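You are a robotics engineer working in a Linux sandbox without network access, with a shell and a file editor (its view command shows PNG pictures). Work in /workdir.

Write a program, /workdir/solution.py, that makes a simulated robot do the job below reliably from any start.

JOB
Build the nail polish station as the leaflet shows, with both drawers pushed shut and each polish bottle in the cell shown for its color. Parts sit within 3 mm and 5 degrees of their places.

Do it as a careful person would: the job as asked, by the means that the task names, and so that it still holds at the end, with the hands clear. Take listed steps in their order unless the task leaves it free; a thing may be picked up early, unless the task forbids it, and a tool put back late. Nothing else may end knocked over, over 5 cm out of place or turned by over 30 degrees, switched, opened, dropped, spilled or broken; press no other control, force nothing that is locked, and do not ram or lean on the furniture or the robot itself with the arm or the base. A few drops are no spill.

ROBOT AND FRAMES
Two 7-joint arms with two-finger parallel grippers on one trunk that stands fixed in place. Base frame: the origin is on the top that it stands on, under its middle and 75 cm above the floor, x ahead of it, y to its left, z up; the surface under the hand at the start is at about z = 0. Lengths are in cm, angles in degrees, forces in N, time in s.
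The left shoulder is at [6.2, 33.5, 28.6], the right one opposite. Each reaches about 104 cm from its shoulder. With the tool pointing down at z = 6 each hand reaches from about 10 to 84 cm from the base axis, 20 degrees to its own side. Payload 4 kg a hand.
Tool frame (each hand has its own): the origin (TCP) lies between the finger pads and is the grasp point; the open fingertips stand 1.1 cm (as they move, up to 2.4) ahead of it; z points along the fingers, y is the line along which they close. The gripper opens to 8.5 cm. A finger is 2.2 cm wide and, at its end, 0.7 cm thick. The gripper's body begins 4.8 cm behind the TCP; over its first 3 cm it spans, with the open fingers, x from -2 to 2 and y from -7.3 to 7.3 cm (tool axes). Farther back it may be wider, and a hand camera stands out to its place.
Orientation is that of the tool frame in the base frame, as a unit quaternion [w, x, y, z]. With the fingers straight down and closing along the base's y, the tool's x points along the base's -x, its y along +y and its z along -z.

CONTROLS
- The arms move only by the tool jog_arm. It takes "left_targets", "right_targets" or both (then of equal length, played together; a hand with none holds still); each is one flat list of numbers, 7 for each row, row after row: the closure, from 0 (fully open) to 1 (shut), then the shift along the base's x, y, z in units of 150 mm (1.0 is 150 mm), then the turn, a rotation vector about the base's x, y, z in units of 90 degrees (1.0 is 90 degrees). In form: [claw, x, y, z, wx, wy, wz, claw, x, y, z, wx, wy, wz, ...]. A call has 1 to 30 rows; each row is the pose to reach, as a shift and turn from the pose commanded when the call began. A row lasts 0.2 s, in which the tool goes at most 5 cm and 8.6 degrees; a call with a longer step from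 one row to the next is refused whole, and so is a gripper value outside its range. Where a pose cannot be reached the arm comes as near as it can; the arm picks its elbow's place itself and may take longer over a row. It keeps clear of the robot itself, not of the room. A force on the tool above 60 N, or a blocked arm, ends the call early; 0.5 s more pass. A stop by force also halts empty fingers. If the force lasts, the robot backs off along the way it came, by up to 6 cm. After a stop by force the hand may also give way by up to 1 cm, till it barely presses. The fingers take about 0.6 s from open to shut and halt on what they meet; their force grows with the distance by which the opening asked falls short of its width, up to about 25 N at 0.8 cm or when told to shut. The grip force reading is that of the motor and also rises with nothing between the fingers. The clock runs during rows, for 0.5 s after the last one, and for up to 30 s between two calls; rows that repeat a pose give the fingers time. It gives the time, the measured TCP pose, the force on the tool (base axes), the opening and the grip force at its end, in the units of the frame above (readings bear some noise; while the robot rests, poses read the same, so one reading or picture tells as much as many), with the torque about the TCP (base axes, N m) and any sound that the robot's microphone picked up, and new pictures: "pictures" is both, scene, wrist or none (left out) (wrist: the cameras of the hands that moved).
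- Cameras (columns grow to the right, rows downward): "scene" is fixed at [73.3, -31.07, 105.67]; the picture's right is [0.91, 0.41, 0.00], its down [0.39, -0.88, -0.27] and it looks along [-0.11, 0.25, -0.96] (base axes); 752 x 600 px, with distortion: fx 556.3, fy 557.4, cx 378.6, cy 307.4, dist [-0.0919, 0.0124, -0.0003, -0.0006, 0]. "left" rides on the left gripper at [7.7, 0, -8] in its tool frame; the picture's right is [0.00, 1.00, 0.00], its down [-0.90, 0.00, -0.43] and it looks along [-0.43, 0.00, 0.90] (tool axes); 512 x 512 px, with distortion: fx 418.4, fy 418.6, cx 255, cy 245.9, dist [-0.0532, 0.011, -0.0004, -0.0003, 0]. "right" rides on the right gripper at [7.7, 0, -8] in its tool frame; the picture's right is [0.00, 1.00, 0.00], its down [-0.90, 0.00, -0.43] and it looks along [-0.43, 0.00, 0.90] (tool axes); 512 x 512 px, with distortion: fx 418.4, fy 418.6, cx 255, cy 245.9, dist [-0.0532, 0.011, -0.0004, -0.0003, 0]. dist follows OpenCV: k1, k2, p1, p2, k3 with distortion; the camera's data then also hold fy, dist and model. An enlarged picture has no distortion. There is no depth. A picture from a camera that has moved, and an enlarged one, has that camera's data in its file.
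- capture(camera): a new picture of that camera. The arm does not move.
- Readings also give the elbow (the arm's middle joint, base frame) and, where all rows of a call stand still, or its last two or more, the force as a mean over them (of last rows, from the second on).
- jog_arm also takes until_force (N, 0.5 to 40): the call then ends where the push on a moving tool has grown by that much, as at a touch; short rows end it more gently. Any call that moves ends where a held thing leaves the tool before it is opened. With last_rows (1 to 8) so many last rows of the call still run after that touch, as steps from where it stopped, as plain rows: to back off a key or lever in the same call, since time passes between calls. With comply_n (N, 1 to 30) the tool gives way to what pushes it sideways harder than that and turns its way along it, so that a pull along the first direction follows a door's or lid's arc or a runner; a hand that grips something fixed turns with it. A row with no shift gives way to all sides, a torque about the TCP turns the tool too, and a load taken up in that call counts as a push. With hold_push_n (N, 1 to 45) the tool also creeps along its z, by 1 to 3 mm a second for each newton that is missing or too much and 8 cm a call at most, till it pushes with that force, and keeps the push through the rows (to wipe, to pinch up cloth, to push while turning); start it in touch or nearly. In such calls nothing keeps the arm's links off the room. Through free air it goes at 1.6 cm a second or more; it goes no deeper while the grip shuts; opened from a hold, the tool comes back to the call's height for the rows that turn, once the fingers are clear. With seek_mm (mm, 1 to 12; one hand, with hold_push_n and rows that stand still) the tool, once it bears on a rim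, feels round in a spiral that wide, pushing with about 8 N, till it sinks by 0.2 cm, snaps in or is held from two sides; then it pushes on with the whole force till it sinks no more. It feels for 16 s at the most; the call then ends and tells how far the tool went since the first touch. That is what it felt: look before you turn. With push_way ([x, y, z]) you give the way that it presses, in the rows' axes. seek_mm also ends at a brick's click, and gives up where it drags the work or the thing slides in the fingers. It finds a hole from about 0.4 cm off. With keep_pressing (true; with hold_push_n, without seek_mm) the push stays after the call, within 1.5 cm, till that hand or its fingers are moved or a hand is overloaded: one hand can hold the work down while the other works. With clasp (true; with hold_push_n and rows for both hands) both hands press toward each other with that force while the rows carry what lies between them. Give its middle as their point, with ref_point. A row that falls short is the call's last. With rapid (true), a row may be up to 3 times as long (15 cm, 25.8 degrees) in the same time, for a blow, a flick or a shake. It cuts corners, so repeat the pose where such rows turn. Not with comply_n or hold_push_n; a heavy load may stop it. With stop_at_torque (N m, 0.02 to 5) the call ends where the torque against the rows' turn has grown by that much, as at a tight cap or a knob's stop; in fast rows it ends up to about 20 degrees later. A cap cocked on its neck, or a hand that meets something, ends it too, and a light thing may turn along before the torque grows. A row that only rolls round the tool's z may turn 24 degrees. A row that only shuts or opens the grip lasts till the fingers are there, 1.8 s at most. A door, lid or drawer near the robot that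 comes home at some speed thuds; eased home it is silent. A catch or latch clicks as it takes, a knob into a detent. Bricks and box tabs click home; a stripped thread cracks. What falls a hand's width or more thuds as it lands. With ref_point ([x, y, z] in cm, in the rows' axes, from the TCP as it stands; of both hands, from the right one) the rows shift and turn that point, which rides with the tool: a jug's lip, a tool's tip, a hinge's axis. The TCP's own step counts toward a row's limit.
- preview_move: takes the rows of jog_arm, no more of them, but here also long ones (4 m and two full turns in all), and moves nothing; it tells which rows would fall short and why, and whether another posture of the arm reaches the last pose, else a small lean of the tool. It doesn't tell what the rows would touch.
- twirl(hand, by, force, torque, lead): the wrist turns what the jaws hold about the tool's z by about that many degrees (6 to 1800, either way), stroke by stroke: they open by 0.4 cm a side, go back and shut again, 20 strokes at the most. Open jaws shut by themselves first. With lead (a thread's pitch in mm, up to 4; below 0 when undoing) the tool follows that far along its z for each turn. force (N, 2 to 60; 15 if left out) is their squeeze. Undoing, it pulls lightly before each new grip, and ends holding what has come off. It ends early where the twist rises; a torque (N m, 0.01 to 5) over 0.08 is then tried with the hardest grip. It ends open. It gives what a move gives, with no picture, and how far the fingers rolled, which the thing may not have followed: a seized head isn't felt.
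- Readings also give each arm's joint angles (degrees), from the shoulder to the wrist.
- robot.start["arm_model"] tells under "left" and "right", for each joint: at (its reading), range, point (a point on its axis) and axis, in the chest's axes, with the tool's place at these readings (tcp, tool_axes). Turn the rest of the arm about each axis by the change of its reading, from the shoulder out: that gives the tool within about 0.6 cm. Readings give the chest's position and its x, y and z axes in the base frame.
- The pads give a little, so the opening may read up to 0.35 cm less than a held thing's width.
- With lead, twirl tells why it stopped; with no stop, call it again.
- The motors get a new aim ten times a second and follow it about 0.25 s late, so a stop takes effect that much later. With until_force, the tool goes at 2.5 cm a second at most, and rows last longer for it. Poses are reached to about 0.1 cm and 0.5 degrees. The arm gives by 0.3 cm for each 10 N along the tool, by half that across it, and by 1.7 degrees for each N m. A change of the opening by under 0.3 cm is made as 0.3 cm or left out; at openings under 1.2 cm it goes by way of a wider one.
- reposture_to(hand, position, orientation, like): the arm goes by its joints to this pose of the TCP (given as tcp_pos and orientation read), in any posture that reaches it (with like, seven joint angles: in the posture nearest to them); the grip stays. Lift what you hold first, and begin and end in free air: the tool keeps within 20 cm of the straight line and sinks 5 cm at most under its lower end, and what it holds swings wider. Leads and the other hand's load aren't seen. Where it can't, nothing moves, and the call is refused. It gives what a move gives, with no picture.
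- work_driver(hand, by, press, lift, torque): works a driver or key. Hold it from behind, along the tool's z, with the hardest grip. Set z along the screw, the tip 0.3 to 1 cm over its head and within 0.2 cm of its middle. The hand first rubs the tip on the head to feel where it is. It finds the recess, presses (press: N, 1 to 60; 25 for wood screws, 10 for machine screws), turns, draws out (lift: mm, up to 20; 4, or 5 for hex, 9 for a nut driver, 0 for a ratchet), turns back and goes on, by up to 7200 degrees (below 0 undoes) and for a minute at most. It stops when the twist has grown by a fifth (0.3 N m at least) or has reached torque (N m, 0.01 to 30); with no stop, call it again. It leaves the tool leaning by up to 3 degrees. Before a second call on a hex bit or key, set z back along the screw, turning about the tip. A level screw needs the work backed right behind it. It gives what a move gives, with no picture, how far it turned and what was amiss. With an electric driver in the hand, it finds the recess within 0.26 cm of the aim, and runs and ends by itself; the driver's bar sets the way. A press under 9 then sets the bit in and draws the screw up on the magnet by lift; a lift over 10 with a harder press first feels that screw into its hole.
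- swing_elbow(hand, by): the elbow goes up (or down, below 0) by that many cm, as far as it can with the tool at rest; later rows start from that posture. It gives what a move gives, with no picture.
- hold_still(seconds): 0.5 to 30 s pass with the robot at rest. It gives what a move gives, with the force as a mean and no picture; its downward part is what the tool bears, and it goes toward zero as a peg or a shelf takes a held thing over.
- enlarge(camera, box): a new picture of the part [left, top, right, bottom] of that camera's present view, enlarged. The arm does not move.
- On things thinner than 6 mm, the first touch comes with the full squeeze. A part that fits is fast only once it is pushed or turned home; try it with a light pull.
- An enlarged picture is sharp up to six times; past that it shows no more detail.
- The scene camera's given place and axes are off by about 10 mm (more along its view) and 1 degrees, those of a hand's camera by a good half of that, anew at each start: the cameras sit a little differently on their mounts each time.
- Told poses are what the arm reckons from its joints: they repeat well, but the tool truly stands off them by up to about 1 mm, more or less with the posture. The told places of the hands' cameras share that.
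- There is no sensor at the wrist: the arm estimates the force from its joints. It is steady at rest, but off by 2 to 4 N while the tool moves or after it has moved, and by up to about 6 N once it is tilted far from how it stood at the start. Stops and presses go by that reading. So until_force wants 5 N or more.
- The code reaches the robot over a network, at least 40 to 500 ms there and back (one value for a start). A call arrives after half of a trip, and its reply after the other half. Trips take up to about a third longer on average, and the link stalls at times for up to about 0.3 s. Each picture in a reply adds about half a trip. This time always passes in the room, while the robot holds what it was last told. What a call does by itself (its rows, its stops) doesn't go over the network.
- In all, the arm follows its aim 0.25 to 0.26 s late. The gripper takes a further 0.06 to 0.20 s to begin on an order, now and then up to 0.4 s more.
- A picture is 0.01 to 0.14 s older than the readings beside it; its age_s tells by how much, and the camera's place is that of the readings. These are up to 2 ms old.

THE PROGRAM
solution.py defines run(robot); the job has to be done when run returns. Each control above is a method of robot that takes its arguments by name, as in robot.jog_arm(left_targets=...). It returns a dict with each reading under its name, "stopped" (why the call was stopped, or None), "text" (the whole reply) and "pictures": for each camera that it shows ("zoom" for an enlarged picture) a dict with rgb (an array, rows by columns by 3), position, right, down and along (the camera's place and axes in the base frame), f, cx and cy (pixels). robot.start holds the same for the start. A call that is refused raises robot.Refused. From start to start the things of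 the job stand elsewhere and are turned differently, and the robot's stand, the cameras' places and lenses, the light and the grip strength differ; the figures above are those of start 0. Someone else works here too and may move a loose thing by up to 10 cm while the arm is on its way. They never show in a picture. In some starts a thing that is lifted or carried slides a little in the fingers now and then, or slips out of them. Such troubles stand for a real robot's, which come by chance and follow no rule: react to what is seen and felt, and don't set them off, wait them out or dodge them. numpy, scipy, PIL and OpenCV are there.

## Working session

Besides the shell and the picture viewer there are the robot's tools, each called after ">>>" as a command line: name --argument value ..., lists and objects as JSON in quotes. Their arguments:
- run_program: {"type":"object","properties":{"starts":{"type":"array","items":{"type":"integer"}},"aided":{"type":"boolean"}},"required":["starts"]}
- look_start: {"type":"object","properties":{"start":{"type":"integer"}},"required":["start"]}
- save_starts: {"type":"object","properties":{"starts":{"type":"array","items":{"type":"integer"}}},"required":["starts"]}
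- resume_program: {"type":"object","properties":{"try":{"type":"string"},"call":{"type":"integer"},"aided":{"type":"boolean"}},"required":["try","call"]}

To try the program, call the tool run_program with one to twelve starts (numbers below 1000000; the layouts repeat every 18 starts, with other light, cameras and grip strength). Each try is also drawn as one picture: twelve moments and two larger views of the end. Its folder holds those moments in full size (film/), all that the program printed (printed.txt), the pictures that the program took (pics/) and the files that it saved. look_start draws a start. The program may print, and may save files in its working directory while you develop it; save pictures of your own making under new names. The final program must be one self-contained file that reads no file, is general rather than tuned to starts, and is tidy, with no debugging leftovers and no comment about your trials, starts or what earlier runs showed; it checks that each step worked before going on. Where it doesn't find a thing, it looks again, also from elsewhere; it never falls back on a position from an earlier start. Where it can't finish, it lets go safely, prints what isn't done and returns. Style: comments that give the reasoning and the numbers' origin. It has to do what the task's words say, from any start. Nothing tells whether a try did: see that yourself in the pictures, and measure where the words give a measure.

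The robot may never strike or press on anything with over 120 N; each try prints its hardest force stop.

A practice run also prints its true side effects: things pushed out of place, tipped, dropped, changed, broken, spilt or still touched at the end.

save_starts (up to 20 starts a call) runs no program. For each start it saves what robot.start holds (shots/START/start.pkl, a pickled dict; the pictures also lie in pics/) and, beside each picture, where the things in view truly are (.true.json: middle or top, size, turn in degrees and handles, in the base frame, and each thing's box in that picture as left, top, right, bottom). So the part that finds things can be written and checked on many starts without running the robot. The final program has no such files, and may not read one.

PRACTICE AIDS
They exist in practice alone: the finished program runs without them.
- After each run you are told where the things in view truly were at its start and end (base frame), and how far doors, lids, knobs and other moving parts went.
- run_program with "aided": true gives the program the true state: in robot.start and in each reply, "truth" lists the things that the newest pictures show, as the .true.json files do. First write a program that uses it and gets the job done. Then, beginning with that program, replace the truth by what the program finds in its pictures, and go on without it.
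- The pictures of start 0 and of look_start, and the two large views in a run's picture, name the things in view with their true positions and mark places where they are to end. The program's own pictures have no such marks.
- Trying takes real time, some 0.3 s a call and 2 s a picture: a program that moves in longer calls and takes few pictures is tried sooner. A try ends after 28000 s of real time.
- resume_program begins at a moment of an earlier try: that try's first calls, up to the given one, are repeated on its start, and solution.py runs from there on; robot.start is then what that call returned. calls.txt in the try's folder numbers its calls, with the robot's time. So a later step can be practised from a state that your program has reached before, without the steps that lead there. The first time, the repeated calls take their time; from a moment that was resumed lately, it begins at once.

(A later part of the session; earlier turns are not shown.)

View /workdir/v/b.jpg

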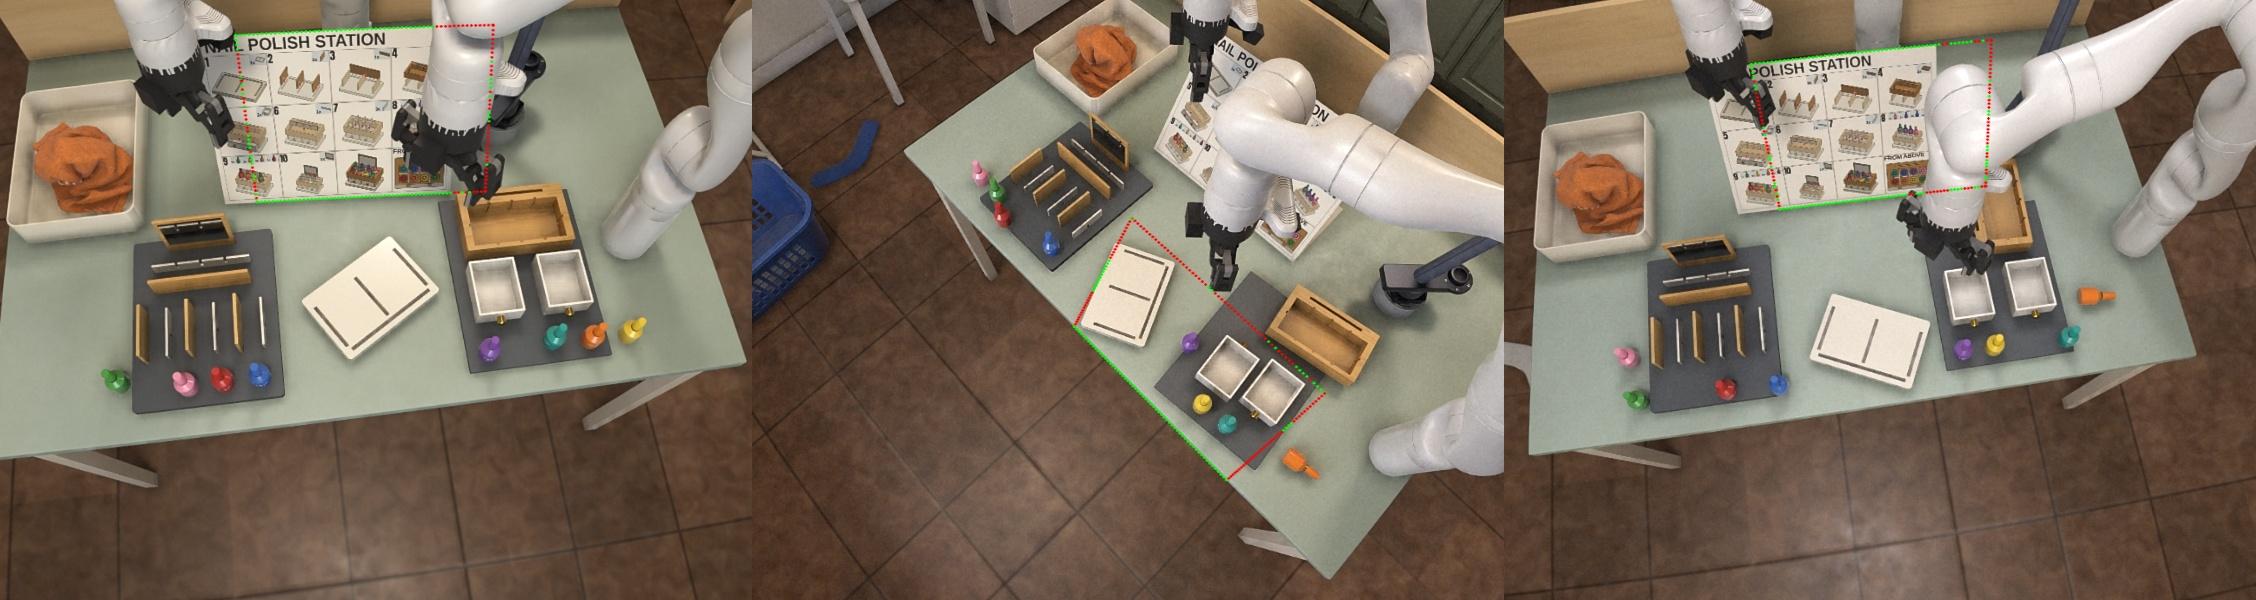

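```bash
cd /workdir && cat src/d_arm.py src/e_room.py
```

```text
# --------------------------------------------------------------------------
# The arms: reach, outline and motion.
# --------------------------------------------------------------------------

FULL_GAP = 8.52
DOWN = turn('y', 180)       # fingers straight down, closing along y
CAMERA = shift(7.68, 0, -8.02) @ turn('z', 90) @ turn('x', -25.46)     # in the tool frame


def fingertip(gap):
    """How far the fingertips stand ahead of the TCP: the fingers swing on an arc."""
    return float(np.interp(gap, (0, 1.7, 4.3, 6.5, FULL_GAP), (2.42, 2.4, 2.2, 1.8, 1.1)))


@functools.lru_cache
def finger_boxes(gap):
    """Pads, fingers and their links as a staircase of boxes, measured in side views."""
    half, tip = gap / 2, fingertip(gap)
    knee, top = half + 3.5, 6.5 + 0.11 * gap
    steps = [(1.1, half, half + 0.65, tip - 3.75, tip), (1.1, half, half + 1.35, tip - 3.9, tip - 0.7),
             (1.5, half, half + 2.4, tip - 4.4, tip - 3.75), (1.6, half, knee, tip - 5.5, tip - 4.3),
             (2.0, half / 2, (2 * knee + top) / 3, tip - 7, tip - 5.5),
             (2.0, 0, (knee + 2 * top) / 3, tip - 8.5, min(tip - 7, -4.8)), (2.0, 0, top, -10, tip - 8.5)]
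    return Shape([[(-x, x), sorted((side * y0, side * y1)), (z0, z1)]
                  for x, y0, y1, z0, z1 in steps for side in (-1, 1)]).boxes


# The gripper's body, the box opposite the camera, the camera, and the arm's own camera housing.
HAND_BOXES = Shape([[(-3.8, 3.8), (-4, 4), (-22, -10)], [(-5.8, -3), (-1.8, 1.8), (-12.3, -8.1)],
                    [(3.5, 9.9), (-1.8, 1.8), (-12.5, -8.3)], [(3, 8.2), (-5.2, 5.2), (-18, -13.5)]]).boxes


def open_pads():
    """The edges of the open pads that a hand's own camera sees: their pale sides, and their rubber faces."""
    shape = Shape([], spacing=0.08)
    for side in (-1, 1):
        for x, y, outward, polarity in ((1.1, 4.39, -1, 1), (1.1, 4.91, 1, 1), (-1.1, FULL_GAP / 2, -1, -1)):
            shape.edge((x, side * y, -2.3), (x, side * y, -0.3), (0, side * outward, 0), polarity)
        shape.edge((1.1, side * 4.39, -2.65), (1.1, side * 4.91, -2.65), (0, 0, -1), 1)
    shape.spacing = 0.02    # the rounded tips are short, but nothing else shows the camera's twist so well
    for side in (-1, 1):
        shape.edge((0.93, side * 4.33, 0.94), (0.93, side * 4.91, 0.94), (0, 0, 1))
    return shape


OPEN_PADS = open_pads()
LINK_RADIUS = 5.0       # the arm's links are 9.2 cm thick


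def box_points(boxes, spacing):
    """Points on the boxes' faces."""
    clouds = []
    for low, high in boxes:
        lines = [np.linspace(a, b, int(np.ceil((b - a) / spacing)) + 1) for a, b in zip(low, high)]
        grid = np.stack(np.meshgrid(*lines), axis=-1).reshape(-1, 3)
        clouds.append(grid[np.any((grid == low) | (grid == high), axis=1)])
    return np.concatenate(clouds)


def box_distance(points, pose, boxes):
    """Distance of each point from the nearest of the boxes; below 0 inside one."""
    local = apply(inverse(pose), points)[..., None, :]
    out = np.maximum(boxes[:, 0] - local, local - boxes[:, 1])
    return (np.linalg.norm(np.maximum(out, 0), axis=-1) + np.minimum(out.max(axis=-1), 0)).min(axis=-1)


class Trouble(Exception):
    """A step didn't go as planned. The message says how."""


class Chain:
    """Forward and inverse kinematics of one arm, for many poses at once."""

    def __init__(self, model, chest):
        self.rest = np.array(model['at'])
        self.limits = np.array(model['range'])
        self.points = apply(chest, model['point'])
        self.axes = np.array(model['axis']) @ chest[:3, :3].T
        self.tool = chest @ make_pose(model['tcp'], np.array(model['tool_axes']).T)
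        self.shoulder = self.points[1]
        self.wrist_back = np.linalg.norm(self.points[5] - self.tool[:3, 3])

    def forward(self, joints):
        """Tool poses, and the joints' places and axes, for rows of joint angles."""
        joints = np.atleast_2d(joints)
        frame = np.tile(np.eye(4), (len(joints), 1, 1))
        points, axes = np.zeros((2, len(joints), 7, 3))
        for i, (point, axis) in enumerate(zip(self.points, self.axes)):
            points[:, i] = frame[:, :3, :3] @ point + frame[:, :3, 3]
            axes[:, i] = frame[:, :3, :3] @ axis
            link = np.tile(np.eye(4), (len(joints), 1, 1))
            link[:, :3, :3] = Rotation.from_rotvec(np.outer(joints[:, i] - self.rest[i], axis),
                                                   degrees=True).as_matrix()
            link[:, :3, 3] = point - link[:, :3, :3] @ point
            frame = frame @ link
        return frame @ self.tool, points, axes

    def solve(self, targets, near=None):
        """Elbow-up joint angles for the tool poses, and the degrees each has to spare (< 0: none)."""
        targets = np.array(targets).reshape(-1, 4, 4)
        if near is None:
            reach = targets[:, :3, 3] - self.wrist_back * targets[:, :3, 2] - self.shoulder
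            joints = np.tile([0.0, 35, 0, 85, 0, 60, 0], (len(targets), 1))
            joints[:, 0] = np.degrees(np.arctan2(reach[:, 1], reach[:, 0])) * self.axes[0, 2]
            tool, _, axes = self.forward(joints)    # roll the last joint as near as it gets
            joints[:, 6] = np.degrees(np.arctan2(
                np.sum(np.cross(tool[:, :3, 1], targets[:, :3, 1]) * axes[:, 6], axis=1),
                np.sum(tool[:, :3, 1] * targets[:, :3, 1], axis=1)))
        else:
            joints = np.array(np.broadcast_to(near, (len(targets), 7)), float)
        lever = 30.0    # cm of shift that count as much as a radian of turn
        for _ in range(24):
            tool, points, axes = self.forward(joints)
            spin = Rotation.from_matrix(targets[:, :3, :3] @ tool[:, :3, :3].transpose(0, 2, 1))
            miss = np.c_[(targets[:, :3, 3] - tool[:, :3, 3]) / lever, spin.as_rotvec()]
            jacobian = np.concatenate([np.cross(axes, tool[:, None, :3, 3] - points) / lever, axes], axis=2)
            solver = jacobian @ np.linalg.inv(jacobian.transpose(0, 2, 1) @ jacobian + 1e-3 * np.eye(6))
            # The spare freedom untwists the upper arm and the forearm, which keeps the elbow up.
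            wish = -np.radians(joints) * [0, 0, 0.3, 0, 0.1, 0, 0]
            left = miss - np.einsum('nji,nj->ni', jacobian, wish)
            change = np.degrees(wish + np.einsum('nji,ni->nj', solver, left))
            joints += change / np.maximum(1, np.abs(change).max(axis=1, keepdims=True) / 25)
        if near is None:
            joints = (joints + 180) % 360 - 180
        spare = np.minimum(joints - self.limits[:, 0], self.limits[:, 1] - joints)
        spare[:, 3] = np.minimum(spare[:, 3], joints[:, 3] - 12)    # a stretched elbow follows badly
        return joints, np.where(np.linalg.norm(miss, axis=1) < 0.01, spare.min(axis=1), -1.0)

    def spheres(self, joints):
        """Centres of spheres along the links, from the foot to the wrist, for rows of joint angles."""
        _, points, _ = self.forward(joints)
        corners = points[:, [0, 1, 3, 5, 6]]
        corners[:, 0, 2] = LINK_RADIUS
        corners[:, 4] = (2 * corners[:, 4] + corners[:, 3]) / 3
        share = np.linspace(0, 1, 7)[1:, None]
        return np.concatenate([corners[:, :1]] + [a[:, None] + share * (b - a)[:, None] for a, b in
                              zip(corners.transpose(1, 0, 2), corners.transpose(1, 0, 2)[1:])], axis=1)


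class Hand:
    """One arm with its gripper and camera."""

    def __init__(self, link, name):
        self.link, self.name = link, name
        start = link.readings
        chest = make_pose(start['chest position'], np.array(start['chest axes']).T)
        self.chain = Chain(start['arm_model'][name], chest)
        self.side = 1 if name == 'left' else -1
        self.mount = Estimate(np.eye(4), (0.6, 0.6, 0.6, 0.6, 0.6, 0.6))
        self.posture, self.bent = np.zeros(7), self.mount
        self.cast = np.ones(3)
        self.closure = 0.0
        self.offset = np.zeros(6)
        self.aimed = self.told  # the pose last commanded
        self.held = None        # the thing in the fingers
        self.grip = None        # how it was taken
        self.slip = None        # how it has slid between the pads since
        self.in_hand = None     # its pose in the tool frame

    def reading(self, name):
        return np.array(self.link.readings[f'{self.name}_{name}'])

    @property
    def joints(self):
        return self.reading('joint angles')

    @property
    def gap(self):
        return float(self.reading('finger_gap'))

    @property
    def told(self):
        w, x, y, z = self.reading('orientation')
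        return make_pose(self.reading('tcp_pos'), Rotation.from_quat([x, y, z, w]).as_matrix())

    @property
    def tool(self):
        """The tool's pose in the frame that the camera measures things in."""
        return stepped(self.told, self.offset)

    def picture(self, box=None):
        # Each posture bends the arm a little differently, so each has its own copy of the mount.
        if np.abs(self.joints - self.posture).max() > 0.3:
            self.posture, self.bent = self.joints, self.mount
        self.bent = Estimate(self.bent.pose, [0.15] * 3 + [0.2] * 3)
        view = self.link.picture(self.name, self.bent, self.cast, box)
        # The told camera and the told tool disagree by a millimetre or two, slowly varying with
        # the posture. Steering by the camera's account cancels that against what it sees.
        self.offset = step_between(self.told, view.told @ inverse(CAMERA))
        return view

    def rows(self, steps, **options):
        """Play rows of (shift, turn) from the present aim. Returns why it stopped, or None."""
        flat = [float(value) for six in steps for value in (self.closure, *six[:3] / 15, *six[3:] / 90)]
        stopped = self.link.call('jog_arm', **{f'{self.name}_targets': flat}, **options)['stopped']
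        return self.note_aim(stepped(self.aimed, steps[-1]), stopped)

    def note_aim(self, aim, stopped):
        # The tool scatters by 0.3 mm about its aim, so the aim is the steadier one to step from.
        distance, angle = apart(aim, self.told)
        self.aimed = self.told if stopped or distance > 0.7 or angle > 3 else aim
        return stopped

    def nudge(self, six, pace=3.0, **options):
        """Go straight by a shift and a turn, pace cm (or 2.5 times as many degrees) a row."""
        six = np.r_[six, np.zeros(6 - len(six))]
        count = int(max(1, np.ceil(np.linalg.norm(six[:3]) / pace),
                        np.ceil(np.linalg.norm(six[3:]) / min(2.5 * pace, 8))))
        for first in range(0, count, 30):
            stopped = self.rows([six * (k + 1) / count for k in range(min(30, count - first))], **options)
            if stopped:
                return stopped
        return None

    def line(self, target, pace=3.0, **options):
        return self.nudge(step_between(stepped(self.aimed, self.offset), target), pace, **options)

    def glide(self, poses, **options):
        """Go through up to 30 poses, a row each."""
        return self.rows([step_between(stepped(self.aimed, self.offset), pose) for pose in poses], **options)

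    def swing(self, target, joints):
        """Go by the joints to a pose, in the posture given."""
        aim = stepped(target, -self.offset)
        x, y, z, w = Rotation.from_matrix(aim[:3, :3]).as_quat()
        try:
            reply = self.link.call('reposture_to', hand=self.name, position=aim[:3, 3].tolist(),
                                   orientation=[float(w), float(x), float(y), float(z)],
                                   like=[float(angle) for angle in joints])
            return self.note_aim(aim, reply['stopped'])
        except Trouble:
            # The arc has been checked for room, so it can be gone in straight pieces, feeling the way.
            TRACE('refused', None, [], self.joints, joints)  # DEV
            arc = np.linspace(self.joints, joints, int(np.abs(joints - self.joints).max() / 15) + 2)
            for pose in [*self.chain.forward(arc)[0][1:-1], target]:
                if stopped := self.line(pose, until_force=20):
                    return stopped
            return None

    def set_gap(self, gap):
        self.closure = float(np.clip(1 - gap / FULL_GAP, 0, 1))
        self.rows([np.zeros(6)] * 2)


class Link:
    """The robot's calls, with the newest of all readings."""

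    def __init__(self, robot):
        self.robot = robot
        self.readings = dict(robot.start)

    def call(self, name, **arguments):
        try:
            reply = getattr(self.robot, name)(**arguments)
        except self.robot.Refused as refusal:
            raise Trouble(f'the robot refused {name}: {refusal}') from refusal
        self.readings.update(reply)
        return reply

    def picture(self, camera, mount, cast, box=None):
        if box is None:
            return View(self.call('capture', camera=camera)['pictures'][camera], mount, cast)
        reply = self.call('enlarge', camera=camera, box=[int(round(value)) for value in box])
        return View(reply['pictures']['zoom'], mount, cast)


# --------------------------------------------------------------------------
# Keeping clear: of the things on the table, and of the other arm.
# --------------------------------------------------------------------------

class NoGrip(Trouble):
    """A thing can't be moved along any of these ways, as things stand."""

    def __init__(self, thing, ways):
        super().__init__(f'no grip on the {thing.name} suits both where it is and where it goes')
        self.thing, self.ways = thing, ways


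@functools.lru_cache
def hand_points(gap, spacing):
    """Points on the hand, and the extra room that each wants: the body more than the fingers."""
    points = np.r_[box_points(finger_boxes(gap), spacing), box_points(HAND_BOXES, 2.5 * spacing)]
    return points, np.interp(points[:, 2], (-9, -3), (0.6, 0.0))


class Body:
    """An arm with its hand and load, in one posture or in a row of them, as points with radii."""

    def __init__(self, hand, joints, tools=None, gap=None, load=None):
        joints = np.atleast_2d(joints)
        self.tools = hand.chain.forward(joints)[0] if tools is None else np.reshape(tools, (-1, 4, 4))
        self.links = hand.chain.spheres(joints)
        self.gap = round(hand.gap if gap is None else gap, 1)
        self.load = load    # (shape, its pose in the tool frame)

    def points(self, spacing, first_link=0):
        own, radii = hand_points(self.gap, spacing)
        if self.load:
            carried = apply(self.load[1], box_points(self.load[0].boxes, 1.5 * spacing))
            own, radii = np.r_[own, carried], np.r_[radii, np.zeros(len(carried))]
        placed = own @ self.tools[:, :3, :3].transpose(0, 2, 1) + self.tools[:, None, :3, 3]
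        links = self.links[:, first_link:]
        radii = np.r_[radii, np.full(links.shape[1], LINK_RADIUS + 1)]
        return np.concatenate([placed, links], axis=1).reshape(-1, 3), np.tile(radii, len(links))

    def from_things(self, things, spacing=0.6):
        """The least room to the table and to the things, in cm; anything over 4 counts as 4."""
        points, radii = self.points(spacing, first_link=10)     # from near the elbow: the shoulder stays put
        least = min(4.0, (points[:, 2] - radii).min())
        for thing in things:
            near = np.linalg.norm(points - thing.middle, axis=1) < thing.radius + radii + least
            if near.any():
                least = min(least, (box_distance(points[near], thing.pose, thing.shape.boxes) - radii[near]).min())
        return least

    def from_body(self, other):
        (mine, my_radii), (theirs, their_radii) = self.points(4.0), other.points(4.0)
        return (cdist(mine, theirs) - my_radii[:, None] - their_radii).min()


ARMS_APART = 3.0    # cm between the two arms' models; the robot stops an arm that comes too near
SPARE = 4.0         # degrees to keep from a joint's limit


class Room:
    """The things on the table and the two hands, which it moves about without touching anything."""

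    def __init__(self, robot):
        self.link = Link(robot)
        self.hands = [Hand(self.link, name) for name in ('left', 'right')]
        post = Shape([[around(0, 11), around(0, 11), (0, 32)]])
        self.trunk = [Thing('mast', Shape([[around(0, 13), around(0, 13), (0, 110)]]), np.eye(4))]
        self.trunk += [Thing('arm foot', post, shift(*hand.chain.shoulder[:2])) for hand in self.hands]
        self.things = list(self.trunk)

    def other(self, hand):
        return self.hands[hand is self.hands[0]]

    def body(self, hand, joints=None, tools=None):
        """The arm as it is now, or with its present opening and load in other postures."""
        load = hand.held and (hand.held.shape, hand.in_hand)
        return Body(hand, hand.joints if joints is None else joints, tools, load=load)

    def hand_with(self, thing):
        return next((hand for hand in self.hands if hand.held is thing), None)

    def standing(self, *but):
        """The things that no hand holds."""
        return [thing for thing in self.things if thing not in but and not self.hand_with(thing)]

    def route(self, hand, target):
        """A clear way to target: straight up, over by the joints, straight down. None if there is none."""
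        here, things, other = hand.tool, self.standing(), self.body(self.other(hand))
        (last,), (spare,) = hand.chain.solve(target)
        if spare < 0:
            return None
        # A hand that is already closer to something than the margins allow must still get away.
        now = self.body(hand)
        margin, berth = min(0.3, now.from_things(things, 1.2) - 0.2), min(1.5, now.from_body(other) - 1)

        def leg(low, joints, height):
            """The top of the climb from a pose, drawn in toward the shoulder as reach demands."""
            if height <= low[2, 3]:
                return low, joints
            inward = unit(hand.chain.shoulder[:2] - low[:2, 3])
            for drawn in (0, 6, 12, -8):
                poses = between(low, shift(*drawn * inward, height - low[2, 3]) @ low, 2.5)
                path, spares = hand.chain.solve(poses, joints)
                body = self.body(hand, path[1:], poses[1:])
                if spares[1:].min() > 0 and body.from_things(things, 1.2) > margin and body.from_body(other) > berth:
                    return poses[-1], path[-1]
            return None, None

        def clear(first, second):
            """Whether a swing has room. The robot keeps clear of its trunk by itself, so that needs less."""
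            path = np.linspace(first, second, int(np.abs(second - first).max() / 3) + 2)
            body = self.body(hand, path)
            if body.from_body(other) < berth:
                return False
            return (body.from_things([thing for thing in things if thing not in self.trunk], 1.5) > 2.0
                    and body.from_things(self.trunk, 4) > -0.5)

        climbs = []
        for height in (0, 14, 20, 26, 33, 40, 48):
            (out, first), (over, second) = leg(here, hand.joints, height), leg(target, last, height)
            if out is not None and over is not None:
                climbs.append((out, over, first, second))
                if clear(first, second):
                    return out, over, [first, second]
        # Failing that, by way of an upright hand high up, out in front of the shoulder.
        vias, spares = hand.chain.solve([shift(*hand.chain.shoulder[:2]) @ turn('z', heading) @ shift(reach, 0, 38)
                                         @ turn('z', 180) @ DOWN for heading in (0, -40, 40) for reach in (45, 30)])
        for (out, over, first, second), via in itertools.product(climbs, vias[spares > SPARE]):
            via = np.r_[via[:6], (first[6] + second[6]) / 2]
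            if clear(first, via) and clear(via, second):
                return out, over, [first, via, second]
        return None

    def travel(self, hand, target):
        """Take the hand to a pose in free air. The other arm makes way if it has to."""
        way = self.route(hand, target)
        other = self.other(hand)
        if way is None and not other.held and not self.parked(other):
            self.park(other)
            way = self.route(hand, target)
        if way is None:
            raise Trouble(f'there is no clear way for the {hand.name} hand')
        out, over, corners = way
        stopped = None
        if apart(hand.tool, out)[0] > 0.5:
            stopped = hand.line(out)
        # In pieces of 60 degrees at the shoulder, the arc stays within what one call allows.
        postures = np.concatenate([np.linspace(first, second, int(abs(second[0] - first[0]) / 60) + 2)[1:]
                                   for first, second in zip(corners, corners[1:])])
        for pose, joints in zip([*hand.chain.forward(postures)[0][:-1], over], postures):
            stopped = stopped or hand.swing(pose, joints)
        if not stopped and apart(over, target)[0] > 0.1:
            stopped = hand.line(target)
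        if stopped:
            raise Trouble(f'the {hand.name} arm was stopped: {stopped}')

    @staticmethod
    def rest(hand):
        """Beside its own shoulder, where the arm hides nothing of the table from the scene camera."""
        return shift(26, 46 * hand.side, 38) @ turn('z', 180) @ DOWN

    def parked(self, hand):
        return apart(hand.tool, self.rest(hand))[0] < 3

    def park(self, hand):
        if not self.parked(hand):
            self.travel(hand, self.rest(hand))
```

```bash
cd /workdir && cat src/j_handle.py
```

```text
# --------------------------------------------------------------------------
# Taking a thing, seeing how it sits in the fingers, and putting it down.
# --------------------------------------------------------------------------

TOUCH = 8.0             # N: twice the error of the force reading, and half of what slides a part in the grip
PADS = shift(0, 0, 1.4)     # the middle of the pads' contact, in the tool frame
SEATED = 0.2            # cm: half of the shallowest seat, the tray's, and over twice the cameras' error
# Near and wide searches, with their spacing: for a thing nudged on the table, and one that slid between the pads.
NUDGES = [(moves(x=(far, far / 7), y=(far, far / 7), rz=(3 * far, 0.9 * far)), far / 6) for far in (0.8, 2.0)]
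SLIDES = [(moves(x=(far, far / 10), z=(far, far / 10), ry=(10 * far, 1.2 * far)), far / 8) for far in (0.7, 2.0)]
# If a part doesn't go in where the cameras say, they may be off by this much.
GUESSES = [shift(x, y) for x, y in ((0, 0), (0, 0), (0, 0), (0.1, 0), (-0.1, 0), (0, 0.1), (0, -0.1))]


def placed(anchor, poses):
    """Poses given in an anchor's frame; without an anchor they are in the robot's already."""
    return anchor.pose @ poses if anchor else poses


def belongs(part, anchor, seat):
    """Where a part belongs. The tray hides the base, so its height is taken from the table: good to 1.4 mm."""
    return levelled(anchor.pose @ seat, seat[2, 3]) if part.shape is TRAY else anchor.pose @ seat


def off_by(part, goal):
    """How far the farthest corner of the part is from where it belongs: sideways, and up or down."""
    spots = [(0, 0, 0), (0, 0, 4)] if part.shape is BOTTLE else box_points(part.shape.boxes, 100)
    miss = apply(part.pose, spots) - apply(goal, spots)
    # The tray is so large and its seat so shallow that the error in its tilt would outweigh it.
    high = part.pose[2, 3] - goal[2, 3] if part.shape is TRAY else max(miss[:, 2], key=abs)
    return np.linalg.norm(miss[:, :2], axis=1).max(), high


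def set_down_ways(poses):
    return np.array([[raised(pose, 5), raised(pose, 1.5), pose] for pose in poses]).reshape(-1, 3, 4, 4)


class Handler(Planner):
    """Moves things with one hand while the other one's camera watches."""

    def grasp(self, thing, anchor, ways, planner):
        """Take hold of the thing as the planner says, so that it can go one of the ways (in the anchor's frame)."""
        for _ in range(6):
            plan = planner(thing, placed(anchor, ways))
            if plan is None:
                raise NoGrip(thing, placed(anchor, ways))
            hand, grip = plan.hand, plan.grip
            if hand.held is thing:
                return plan
            TRACE('plan', thing, [], hand.name, to_vector(grip.tool), plan.cost)  # DEV
            # An elbow may stray from its planned place, hence twice the usual room.
            if self.body(self.other(hand)).from_body(plan.pick) < 2 * ARMS_APART:
                self.park(self.other(hand))
            self.failed.append((hand, plan.start @ grip.tool))      # till the step is done
            hand.set_gap(grip.opening)
            self.travel(hand, backed(plan.start @ grip.tool, HOVER))
            if self.approach(plan, thing):
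                break
            if apart(thing.pose, plan.start)[0] > 0.5:      # the pick itself was not at fault
                self.failed.pop()
        else:
            raise Trouble(f'the {thing.name} is never where it was last seen')
        if not self.close_on(hand, thing, grip):
            thing.lose()
            raise Trouble(f'the fingers missed the {thing.name}')
        return plan

    def close_on(self, hand, thing, grip):
        """Shut the fingers. If they don't halt at the thing's width, open them again and draw back."""
        hand.set_gap(0)
        TRACE('grip', thing, [], hand.gap, grip.width)  # DEV
        if abs(hand.gap - grip.width) > min(0.4, grip.width / 2):
            self.let_go(hand, grip.opening)
            return False
        thing.sit_in(None)
        hand.held, hand.grip, hand.slip, hand.in_hand = thing, grip, np.eye(4), inverse(grip.tool)
        return True

    def lift(self, thing, anchor, ways, planner):
        """Pick the thing up, unless a hand has it already. Returns the plan."""
        held = self.hand_with(thing)
        plan = self.grasp(thing, anchor, ways, planner)
        if not held:
            top = raised(plan.hand.tool, HOVER)
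            self.move(plan.hand, self.drawn_in(plan.hand, top) if thing.shape is BOTTLE else top, 1.5)
            FUMBLE(self, plan.hand)  # DEV
        return plan

    def drawn_in(self, hand, top):
        """The top of a lift, moved in from the table's edge as far as there is room: glass breaks on the floor."""
        tops = [top] + [shift(far * np.cos(angle), far * np.sin(angle)) @ top
                        for far in (6, 10, 14) for angle in np.radians(range(0, 360, 20))]
        for pose in sorted(tops, key=lambda pose: apart(pose, top)[0] / 5 - min(self.within_table(pose[:3, 3]), 14)):
            poses = between(hand.tool, pose, 1.5)[1:]
            joints, spare = hand.chain.solve(poses, hand.joints)
            body = self.body(hand, joints, poses)
            if pose is top or (spare.min() > SPARE and body.from_things(self.standing()) > 0.6
                               and self.body(hand, joints[-1], pose).from_things(self.standing()) > 3
                               and body.from_body(self.body(self.other(hand))) > ARMS_APART):
                TRACE('drawn', hand.held, [], self.within_table(top[:3, 3]), self.within_table(pose[:3, 3]))  # DEV
                return pose

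    def hand_over(self, thing, ways):
        """Take a thing as it lies, and pass it to the other hand in a grip that suits one of the ways."""
        plan = self.lift(thing, None, ways, self.plan_handover)
        giver, taker, (place, twin, grip) = plan.hand, self.other(plan.hand), plan.way
        TRACE('meeting', thing, [], to_vector(place), to_vector(grip.tool))  # DEV
        self.travel(giver, place)
        taker.set_gap(grip.opening)
        self.travel(taker, backed(place @ giver.in_hand @ twin @ grip.tool, STAND_OFF))
        for back in (HOVER, HOVER / 3):
            self.measure(giver, None)
            # The arms disagree by up to 3 mm, so the taker goes by its own camera.
            thing.believe(thing.pose, (0.3, 0.3, 0.3, 0.7, 0.7, 0.7))
            track([self.picture(taker)], thing, [], self.things)
            target = thing.pose @ twin @ grip.tool
            if room_between(giver.grip, grip, inverse(giver.tool) @ target) < 0.4:
                self.move(taker, backed(taker.tool, STAND_OFF - back))
                raise Trouble(f'the {thing.name} has turned in the fingers')
            self.move(taker, backed(target, back), 1.5)
        taker.line(target, 0.5, until_force=TOUCH)
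        TRACE('meet', thing, [self.picture(taker)], step_between(taker.tool, target), taker.reading('wrist_force'))  # DEV
        taken = self.close_on(taker, thing, grip)
        if taken:
            giver.held = None
            giver.set_gap(giver.grip.opening)
        free = giver if taken else taker
        free.line(backed(place if taken else target, STAND_OFF), 1.5)
        self.park(free)
        if not taken:
            raise Trouble(f'the {taker.name} hand missed the {thing.name}')

    def approach(self, plan, thing):
        """Bring the open fingers round the thing, looking on the way. False if the plan no longer holds."""
        hand, grip = plan.hand, plan.grip
        if not self.table_unchanged():
            return False
        for back in (0,) if thing.holder else (HOVER / 3, 0):
            if not self.refit(hand, thing):
                self.move(hand, backed(plan.start @ grip.tool, HOVER))
                self.locate(thing)
                return False
            thing.seat = thing.seat @ min(twins(thing.shape, np.eye(4)),
                                          key=lambda spin: apart(thing.pose @ spin, plan.start)[1])
            distance, angle = apart(thing.pose, plan.start)
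            TRACE('approach', thing, [], distance, angle)  # DEV
            if distance > 0.8 or angle > 6:
                self.move(hand, backed(plan.start @ grip.tool, HOVER))
                return False
            target = thing.pose @ grip.tool
            if back or thing.holder:
                self.move(hand, backed(target, HOVER / 3), 1.5)
        if stopped := hand.line(target, 0.5, until_force=TOUCH):
            TRACE('bump', thing, [], stopped)  # DEV
            if apart(hand.tool, target)[0] > 0.5:
                self.move(hand, backed(hand.tool, HOVER))
                raise Trouble(f'the fingers met something on the way to the {thing.name}')
        if self.lies_open(thing) and grip not in GRIPS[thing.shape]:
            # A pinch has 4 mm to hold on to. So feel for the ground, and leave what the tips advance as they shut.
            stopped = hand.line(backed(target, -0.8), 0.1, until_force=TOUCH)
            TRACE('ground', thing, [], to_vector(inverse(target) @ hand.tool), stopped and stopped[:20])  # DEV
            hand.line(backed(hand.tool, fingertip(grip.width) - fingertip(grip.opening)))
        return True

    def colour_share(self, view, bottle):
        """How much of what should show of a bottle has its colour; nan if too little should show to tell."""
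        axis = apply(bottle.pose, [(0, 0, z) for z in np.arange(1, 6.6, 0.25)])
        pixels = view.project(axis)
        screens = [(other.pose, other.shape.boxes) for other in self.standing(bottle)] + view.blockers
        seen = view.inside(pixels, 1) & ~np.any([hidden(axis, view.pose[:3, 3], *screen, 0.5) for screen in screens], axis=0)
        column, row = np.round(pixels[seen]).astype(int).T
        return coloured(view, bottle.name.split()[0])[row, column].mean() if seen.mean() > 0.35 else np.nan

    def table_unchanged(self):
        """Someone else may move things. Check the loose ones, and find again those that are gone."""
        view = self.picture()
        for thing in self.loose() + [self.base]:
            if thing.shape is BOTTLE:
                gone = self.colour_share(view, thing) < 0.3
            else:
                share, count = support(view, thing, self.things, 0.4)
                gone = count > 120 and share < 0.5
            if gone:
                TRACE('gone', thing, [view])  # DEV
                self.locate(thing)
                return False
        return True

    def refit(self, hand, thing):
        """Fit a thing in the hand's picture. Returns whether it is there."""
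        view = self.picture(hand)
        if thing.shape is BOTTLE and thing.pose[2, 3] > TRAY_TOP:       # up in the tray, where nothing rolls away
            thing.believe(thing.pose, (0.3, 0.3, 0.3, 3, 3, 0.1))
            return track([view], thing, NUDGES, self.things) > 0.6
        if thing.shape is BOTTLE:
            TRACE('refit', thing, [view], self.colour_share(view, thing))  # DEV
            # Beside the station, the tray may hide it from a camera that has come so low.
            return self.find_bottle(view, thing, within=7) or np.isnan(self.colour_share(view, thing))
        return self.settle([view], thing.holder or thing, 1.2) and support(view, thing, self.things, 0.15)[0] > 0.4

    def watch(self, plan, thing, way, unlike=None):
        """Put the other hand's camera where it will see the thing go along the way, if asked unlike a view."""
        outline = thing.shape.points[::12] if len(thing.shape.points) else box_points(thing.shape.boxes, 2)
        points = np.r_[apply(way[-2], outline), apply(raised(way[-2], 3), outline)]

        def merit(eye):
            sight = unit((points.mean(axis=0) - eye)[:2])
            if unlike:
                return -0.8 * abs(sight @ unit(unlike.pose[:2, 2]))
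            if thing.shape in (TRAY, DRAWER):       # what these go into shows from the front only
                return 0.6 * sight @ way[-1][:2, 1]
            # The working hand's own camera looks along its pads, so the view across them adds most.
            return (0.8 if thing.shape in PLATES else 0.2) * abs(sight @ plan.place.tools[-1][:2, 1])

        watcher, busy = self.other(plan.hand), [self.body(plan.hand), plan.place]
        if not self.go_and_see(watcher, self.viewpoints(watcher, points, (32, 45, 58), (26, 34), busy, merit, [thing])):
            self.park(watcher)

    def move(self, hand, target, pace=3.0):
        if stopped := hand.line(target, pace):
            raise Trouble(f'the {hand.name} arm was stopped: {stopped}')

    def carry(self, hand, pose, pace=1.5):
        """Move the held thing straight to a pose."""
        self.move(hand, pose @ inverse(hand.in_hand), pace)

    def side_view(self, hand, things):
        """A close picture of things by the hand: from the other hand, or failing that the scene camera."""
        watcher, points = self.other(hand), np.concatenate([thing.corners for thing in things])
        x, y, depth = apply(inverse(watcher.tool @ CAMERA), points.mean(axis=0))
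        return self.close_up(watcher if depth < 45 and max(abs(x), abs(y)) < 0.5 * depth else None, points)

    def both_views(self, hand, things):
        return [self.picture(hand), self.side_view(hand, things)]

    def third_view(self, plan, anchor, way):
        """A picture from yet another side. One camera alone judges distance only to 2 mm or so."""
        part = plan.hand.held
        self.watch(plan, part, anchor.pose @ way, unlike=self.side_view(plan.hand, [part, anchor]))
        view = self.side_view(plan.hand, [part, anchor])
        self.watch(plan, part, anchor.pose @ way)
        return view

    def fit_anchor(self, views, anchor):
        """Fit an anchor that may have been nudged. It also ties the other cameras to the first."""
        self.base.pose = levelled(self.base.pose, 0)
        anchor.believe(anchor.pose, (0.3, 0.3, 0.15, 0.3, 0.3, 1))
        share = track(views, anchor, NUDGES, self.things)
        if share > 0.96:
            return
        # The arms may disagree by a divider's thickness, which traps one of the views at the wrong edges.
        kept = [(item, item.pose, item.prior) for item in [anchor] + [view.mount for view in views[1:]]]
        reconcile(views, anchor, NUDGES[:1], self.things)
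        again = track(views, anchor, [], self.things)
        TRACE('reconcile', anchor, [], share, again, to_vector(inverse(kept[0][1]) @ anchor.pose))  # DEV
        if again < share + 0.02:
            for item, pose, prior in kept:
                item.pose, item.prior = pose, prior

    def confirm(self, views, thing, least):
        """Raise Trouble unless that share of the thing's edges is where it should be, and nearly so in each view."""
        shares, counts = np.array([support(view, thing, self.things, 0.08) for view in views]).T
        TRACE('confirm', thing, [], shares, counts)  # DEV
        if (shares - least) @ counts < 0 or np.any(shares[counts >= 30] < least - 0.15):
            raise Trouble(f'the {thing.name} is not where it should show in the pictures')

    def measure(self, hand, anchor, more_views=()):
        """See where the held thing and the anchor truly are."""
        part, anchors = hand.held, [anchor] if anchor else []
        part.pose = hand.tool @ hand.in_hand
        views = [*self.both_views(hand, [part, *anchors]), *more_views]
        if anchor:
            self.fit_anchor(views, anchor)
        # Between flat pads a thing can only slide and swivel; the rest is the cameras' error.
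        wobble = 1.5 if part.shape not in PLATES else 0.4 if hand.grip.width < 1 else 5.0
        pads = Thing('pads', Shape([]), hand.tool @ PADS @ hand.slip, (0.3, 0.06, 0.3, wobble, 3, wobble))
        part.sit_in(pads, inverse(hand.grip.tool @ PADS))
        track(views, pads, SLIDES, self.things, anchors)
        part.sit_in(None)
        slip = to_vector(inverse(hand.tool @ PADS) @ pads.pose)
        TRACE('measure', part, views, slip, to_vector(inverse(views[1].mount.prior) @ views[1].mount.pose), things=[part, *anchors])  # DEV
        self.confirm(views, part, 0.55)
        hand.slip = from_vector(slip * (1, 0, 1, 0, 1, 0))
        hand.in_hand = inverse(hand.tool) @ part.pose
        if anchor:
            self.confirm(views, anchor, 0.55)

    def let_go(self, hand, opening):
        hand.set_gap(opening)
        if hand.held:
            hand.held.pose, hand.held = hand.tool @ hand.in_hand, None
        self.move(hand, backed(hand.tool, RETREAT), 1.0)

    def lower(self, hand, goal, extra=0.25, weave=0.0):
        """Lower the held thing onto the goal till it touches, if asked circling a little to ease a jam."""
        tool = goal @ inverse(hand.in_hand)
        above = max(hand.tool[2, 3] - tool[2, 3] - 0.15, 0)
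        heights = np.linspace(above, -extra, 24 if weave else min(int(above / 0.3) + 3, 29))
        stopped = hand.glide([shift(weave * np.cos(0.8 * k), weave * np.sin(0.8 * k), height) @ tool
                              for k, height in enumerate(heights)] + [raised(tool, -extra)], until_force=TOUCH + 20 * weave)
        TRACE('lower', hand.held, [], weave, hand.tool[2, 3] - tool[2, 3], hand.reading('wrist_force'), stopped and stopped[:60])  # DEV

    def feed(self, hand, mouth, end):
        """Lead a held plate 4 mm into its slot or grooves: the corner at one end first, then the other.

        The fits leave 0.5 mm a side, no more than arm and cameras are off. With the plate aslant, each
        corner has only its sideways place to find, and weaving by 1.5 mm on the way down finds that.
        """
        length, weave = hand.held.shape.size[0], 0.15 * np.sin(np.arange(1, 25) * np.pi / 4)
        corner = shift(end * length / 2)

        def tool(along, aside, height, rise, swing):
            """The leading corner shifted; the other one raised, and swung aside, about it."""
            return (mouth @ shift(end * along, aside, height) @ corner @ turn('z', np.degrees(swing / length))
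                    @ turn('y', end * np.degrees(rise / length)) @ inverse(hand.in_hand @ corner))

        # The first corner comes in short of its end, and is then pushed up to it to make room for the second.
        first = [tool(-0.13, aside, height, 0.8, 0) for aside, height in zip(weave, np.linspace(0.15, -0.4, 24))]
        second = [tool(0.07, 0, -0.4, rise, swing) for swing, rise in zip(weave, np.linspace(0.6, 0, 24))]
        self.move(hand, tool(-0.13, 0, 0.3, 0.8, 0), 0.8)
        for poses in (first, [tool(0.07, 0, -0.4, 0.7, 0)] * 3 + second):
            stopped = hand.glide(poses, until_force=1.5 * TOUCH)
            TRACE('feed', hand.held, [], end, to_vector(inverse(mouth) @ hand.tool @ hand.in_hand), hand.reading('wrist_force'), stopped and stopped[:20])  # DEV
            if stopped:
                break

    def bring(self, part, anchor, ways):
        """Fetch a part to the beginning of one of the ways. Returns the plan and that way."""
        plan = self.lift(part, anchor, ways, self.plan)
        hand, way = plan.hand, ways[plan.way]
        self.travel(hand, placed(anchor, way[0]) @ inverse(hand.in_hand))
        self.watch(plan, part, placed(anchor, way))
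        self.measure(hand, anchor)
        self.carry(hand, placed(anchor, way[0]))
        checkpoint(self, 'over ' + part.name)  # DEV
        return plan, way

    def insert(self, part, anchor, seat, depth, clear):
        """Put a part into its seat in the anchor, depth below the rim. It comes in clear cm over the seat."""
        ways = np.array([[raised(twin, clear), raised(twin, depth), twin] for twin in twins(part.shape, seat)])
        plan, way = self.bring(part, anchor, ways)
        hand, seat = plan.hand, way[-1]
        near_end = 1 if hand.grip.tool[0, 3] > 0 else -1
        for attempt, guess in enumerate(GUESSES):
            self.carry(hand, raised(anchor.pose @ seat, depth + 0.8), 0.8)
            # The tray hides the base from the camera of the hand that holds it.
            self.measure(hand, anchor, [self.third_view(plan, anchor, way)] if part.shape is TRAY or attempt > 1 else [])
            goal = belongs(part, anchor, seat) @ guess
            if part.shape in PLATES:
                self.feed(hand, raised(goal, depth), near_end * (-1) ** attempt)
            else:
                self.carry(hand, raised(goal, depth + 0.4))
                self.lower(hand, goal)
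            if self.sink(hand, anchor, seat, depth):
                self.let_go(hand, hand.grip.opening)
                return self.verify(hand, part, anchor, seat)
            self.move(hand, raised(hand.tool, max((anchor.pose @ seat - part.pose)[2, 3] + depth + 0.8, 0.5)), 0.5)
        raise Trouble(f'the {part.name} does not go in')

    def sink(self, hand, anchor, seat, depth):
        """If the held part has got past the rim, lower it the rest of the way. Returns whether it is down."""
        for weave in (0, 0.1, 0.2, None):
            self.measure(hand, anchor)
            goal = belongs(hand.held, anchor, seat)
            aside, high = off_by(hand.held, goal)
            TRACE('home', hand.held, [], aside, high, to_vector(inverse(anchor.pose @ seat) @ hand.held.pose))  # DEV
            if weave is None or not SEATED < high < depth - 0.12:
                return -0.3 < high <= SEATED and aside < 0.5
            self.lower(hand, goal, weave=weave)

    def verify(self, hand, part, anchor, seat):
        """See whether the part that was let go sits in its seat, and count it to the anchor if so."""
        part.sit_in(None, anchor.pose @ seat)
        views = self.both_views(hand, [part, anchor])
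        self.fit_anchor(views, anchor)
        part.believe(anchor.pose @ seat, (0.2, 0.2, 0.3, 2, 2, 1))
        track(views, part, SLIDES, self.things, [anchor])
        aside, high = off_by(part, belongs(part, anchor, seat))
        TRACE('verify', part, views, aside, high, to_vector(inverse(anchor.pose @ seat) @ part.pose), things=[part, anchor])  # DEV
        self.confirm(views, anchor, 0.65)
        self.confirm(views, part, 0.72)
        # With one edge up on a panel, the tray leans by 2 degrees.
        if aside > 0.45 or abs(high) > 0.27 or part.shape is TRAY and (high > SEATED or lean_of(part.pose) > 1.1):
            raise Trouble(f'the {part.name} does not sit in its place')
        part.sit_in(anchor, seat)

    def set_down(self, thing, poses):
        """Put a thing on the table or the mat, at one of the poses."""
        plan, (_, above, pose) = self.bring(thing, None, set_down_ways(poses))
        hand = plan.hand
        self.carry(hand, above)
        self.measure(hand, None)
        self.lower(hand, pose, 0.5)
        self.let_go(hand, hand.grip.opening)
        if not self.refit(hand, thing):
            self.locate(thing)

    def lay_down(self, hand):
        """However a thing sits in the fingers: lower it onto a free spot till it touches, and let go."""
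        thing, attitude = hand.held, make_pose((0, 0, 0), hand.tool[:3, :3])
        for spot, spin in itertools.product(self.free_spots(thing), (0, 45, -45, 90, -90, 180)):
            above = spot @ shift(0, 0, thing.radius + 8) @ turn('z', spin) @ attitude
            if self.route(hand, above) and hand.chain.solve(spot @ shift(0, 0, 3) @ turn('z', spin) @ attitude)[1] > 0:
                self.travel(hand, above)
                hand.nudge((0, 0, -thing.radius - 8), 0.8, until_force=TOUCH)
                self.let_go(hand, hand.grip.opening)
                return thing.lose()
        raise Trouble(f'there is no place to lay the {thing.name}')
```

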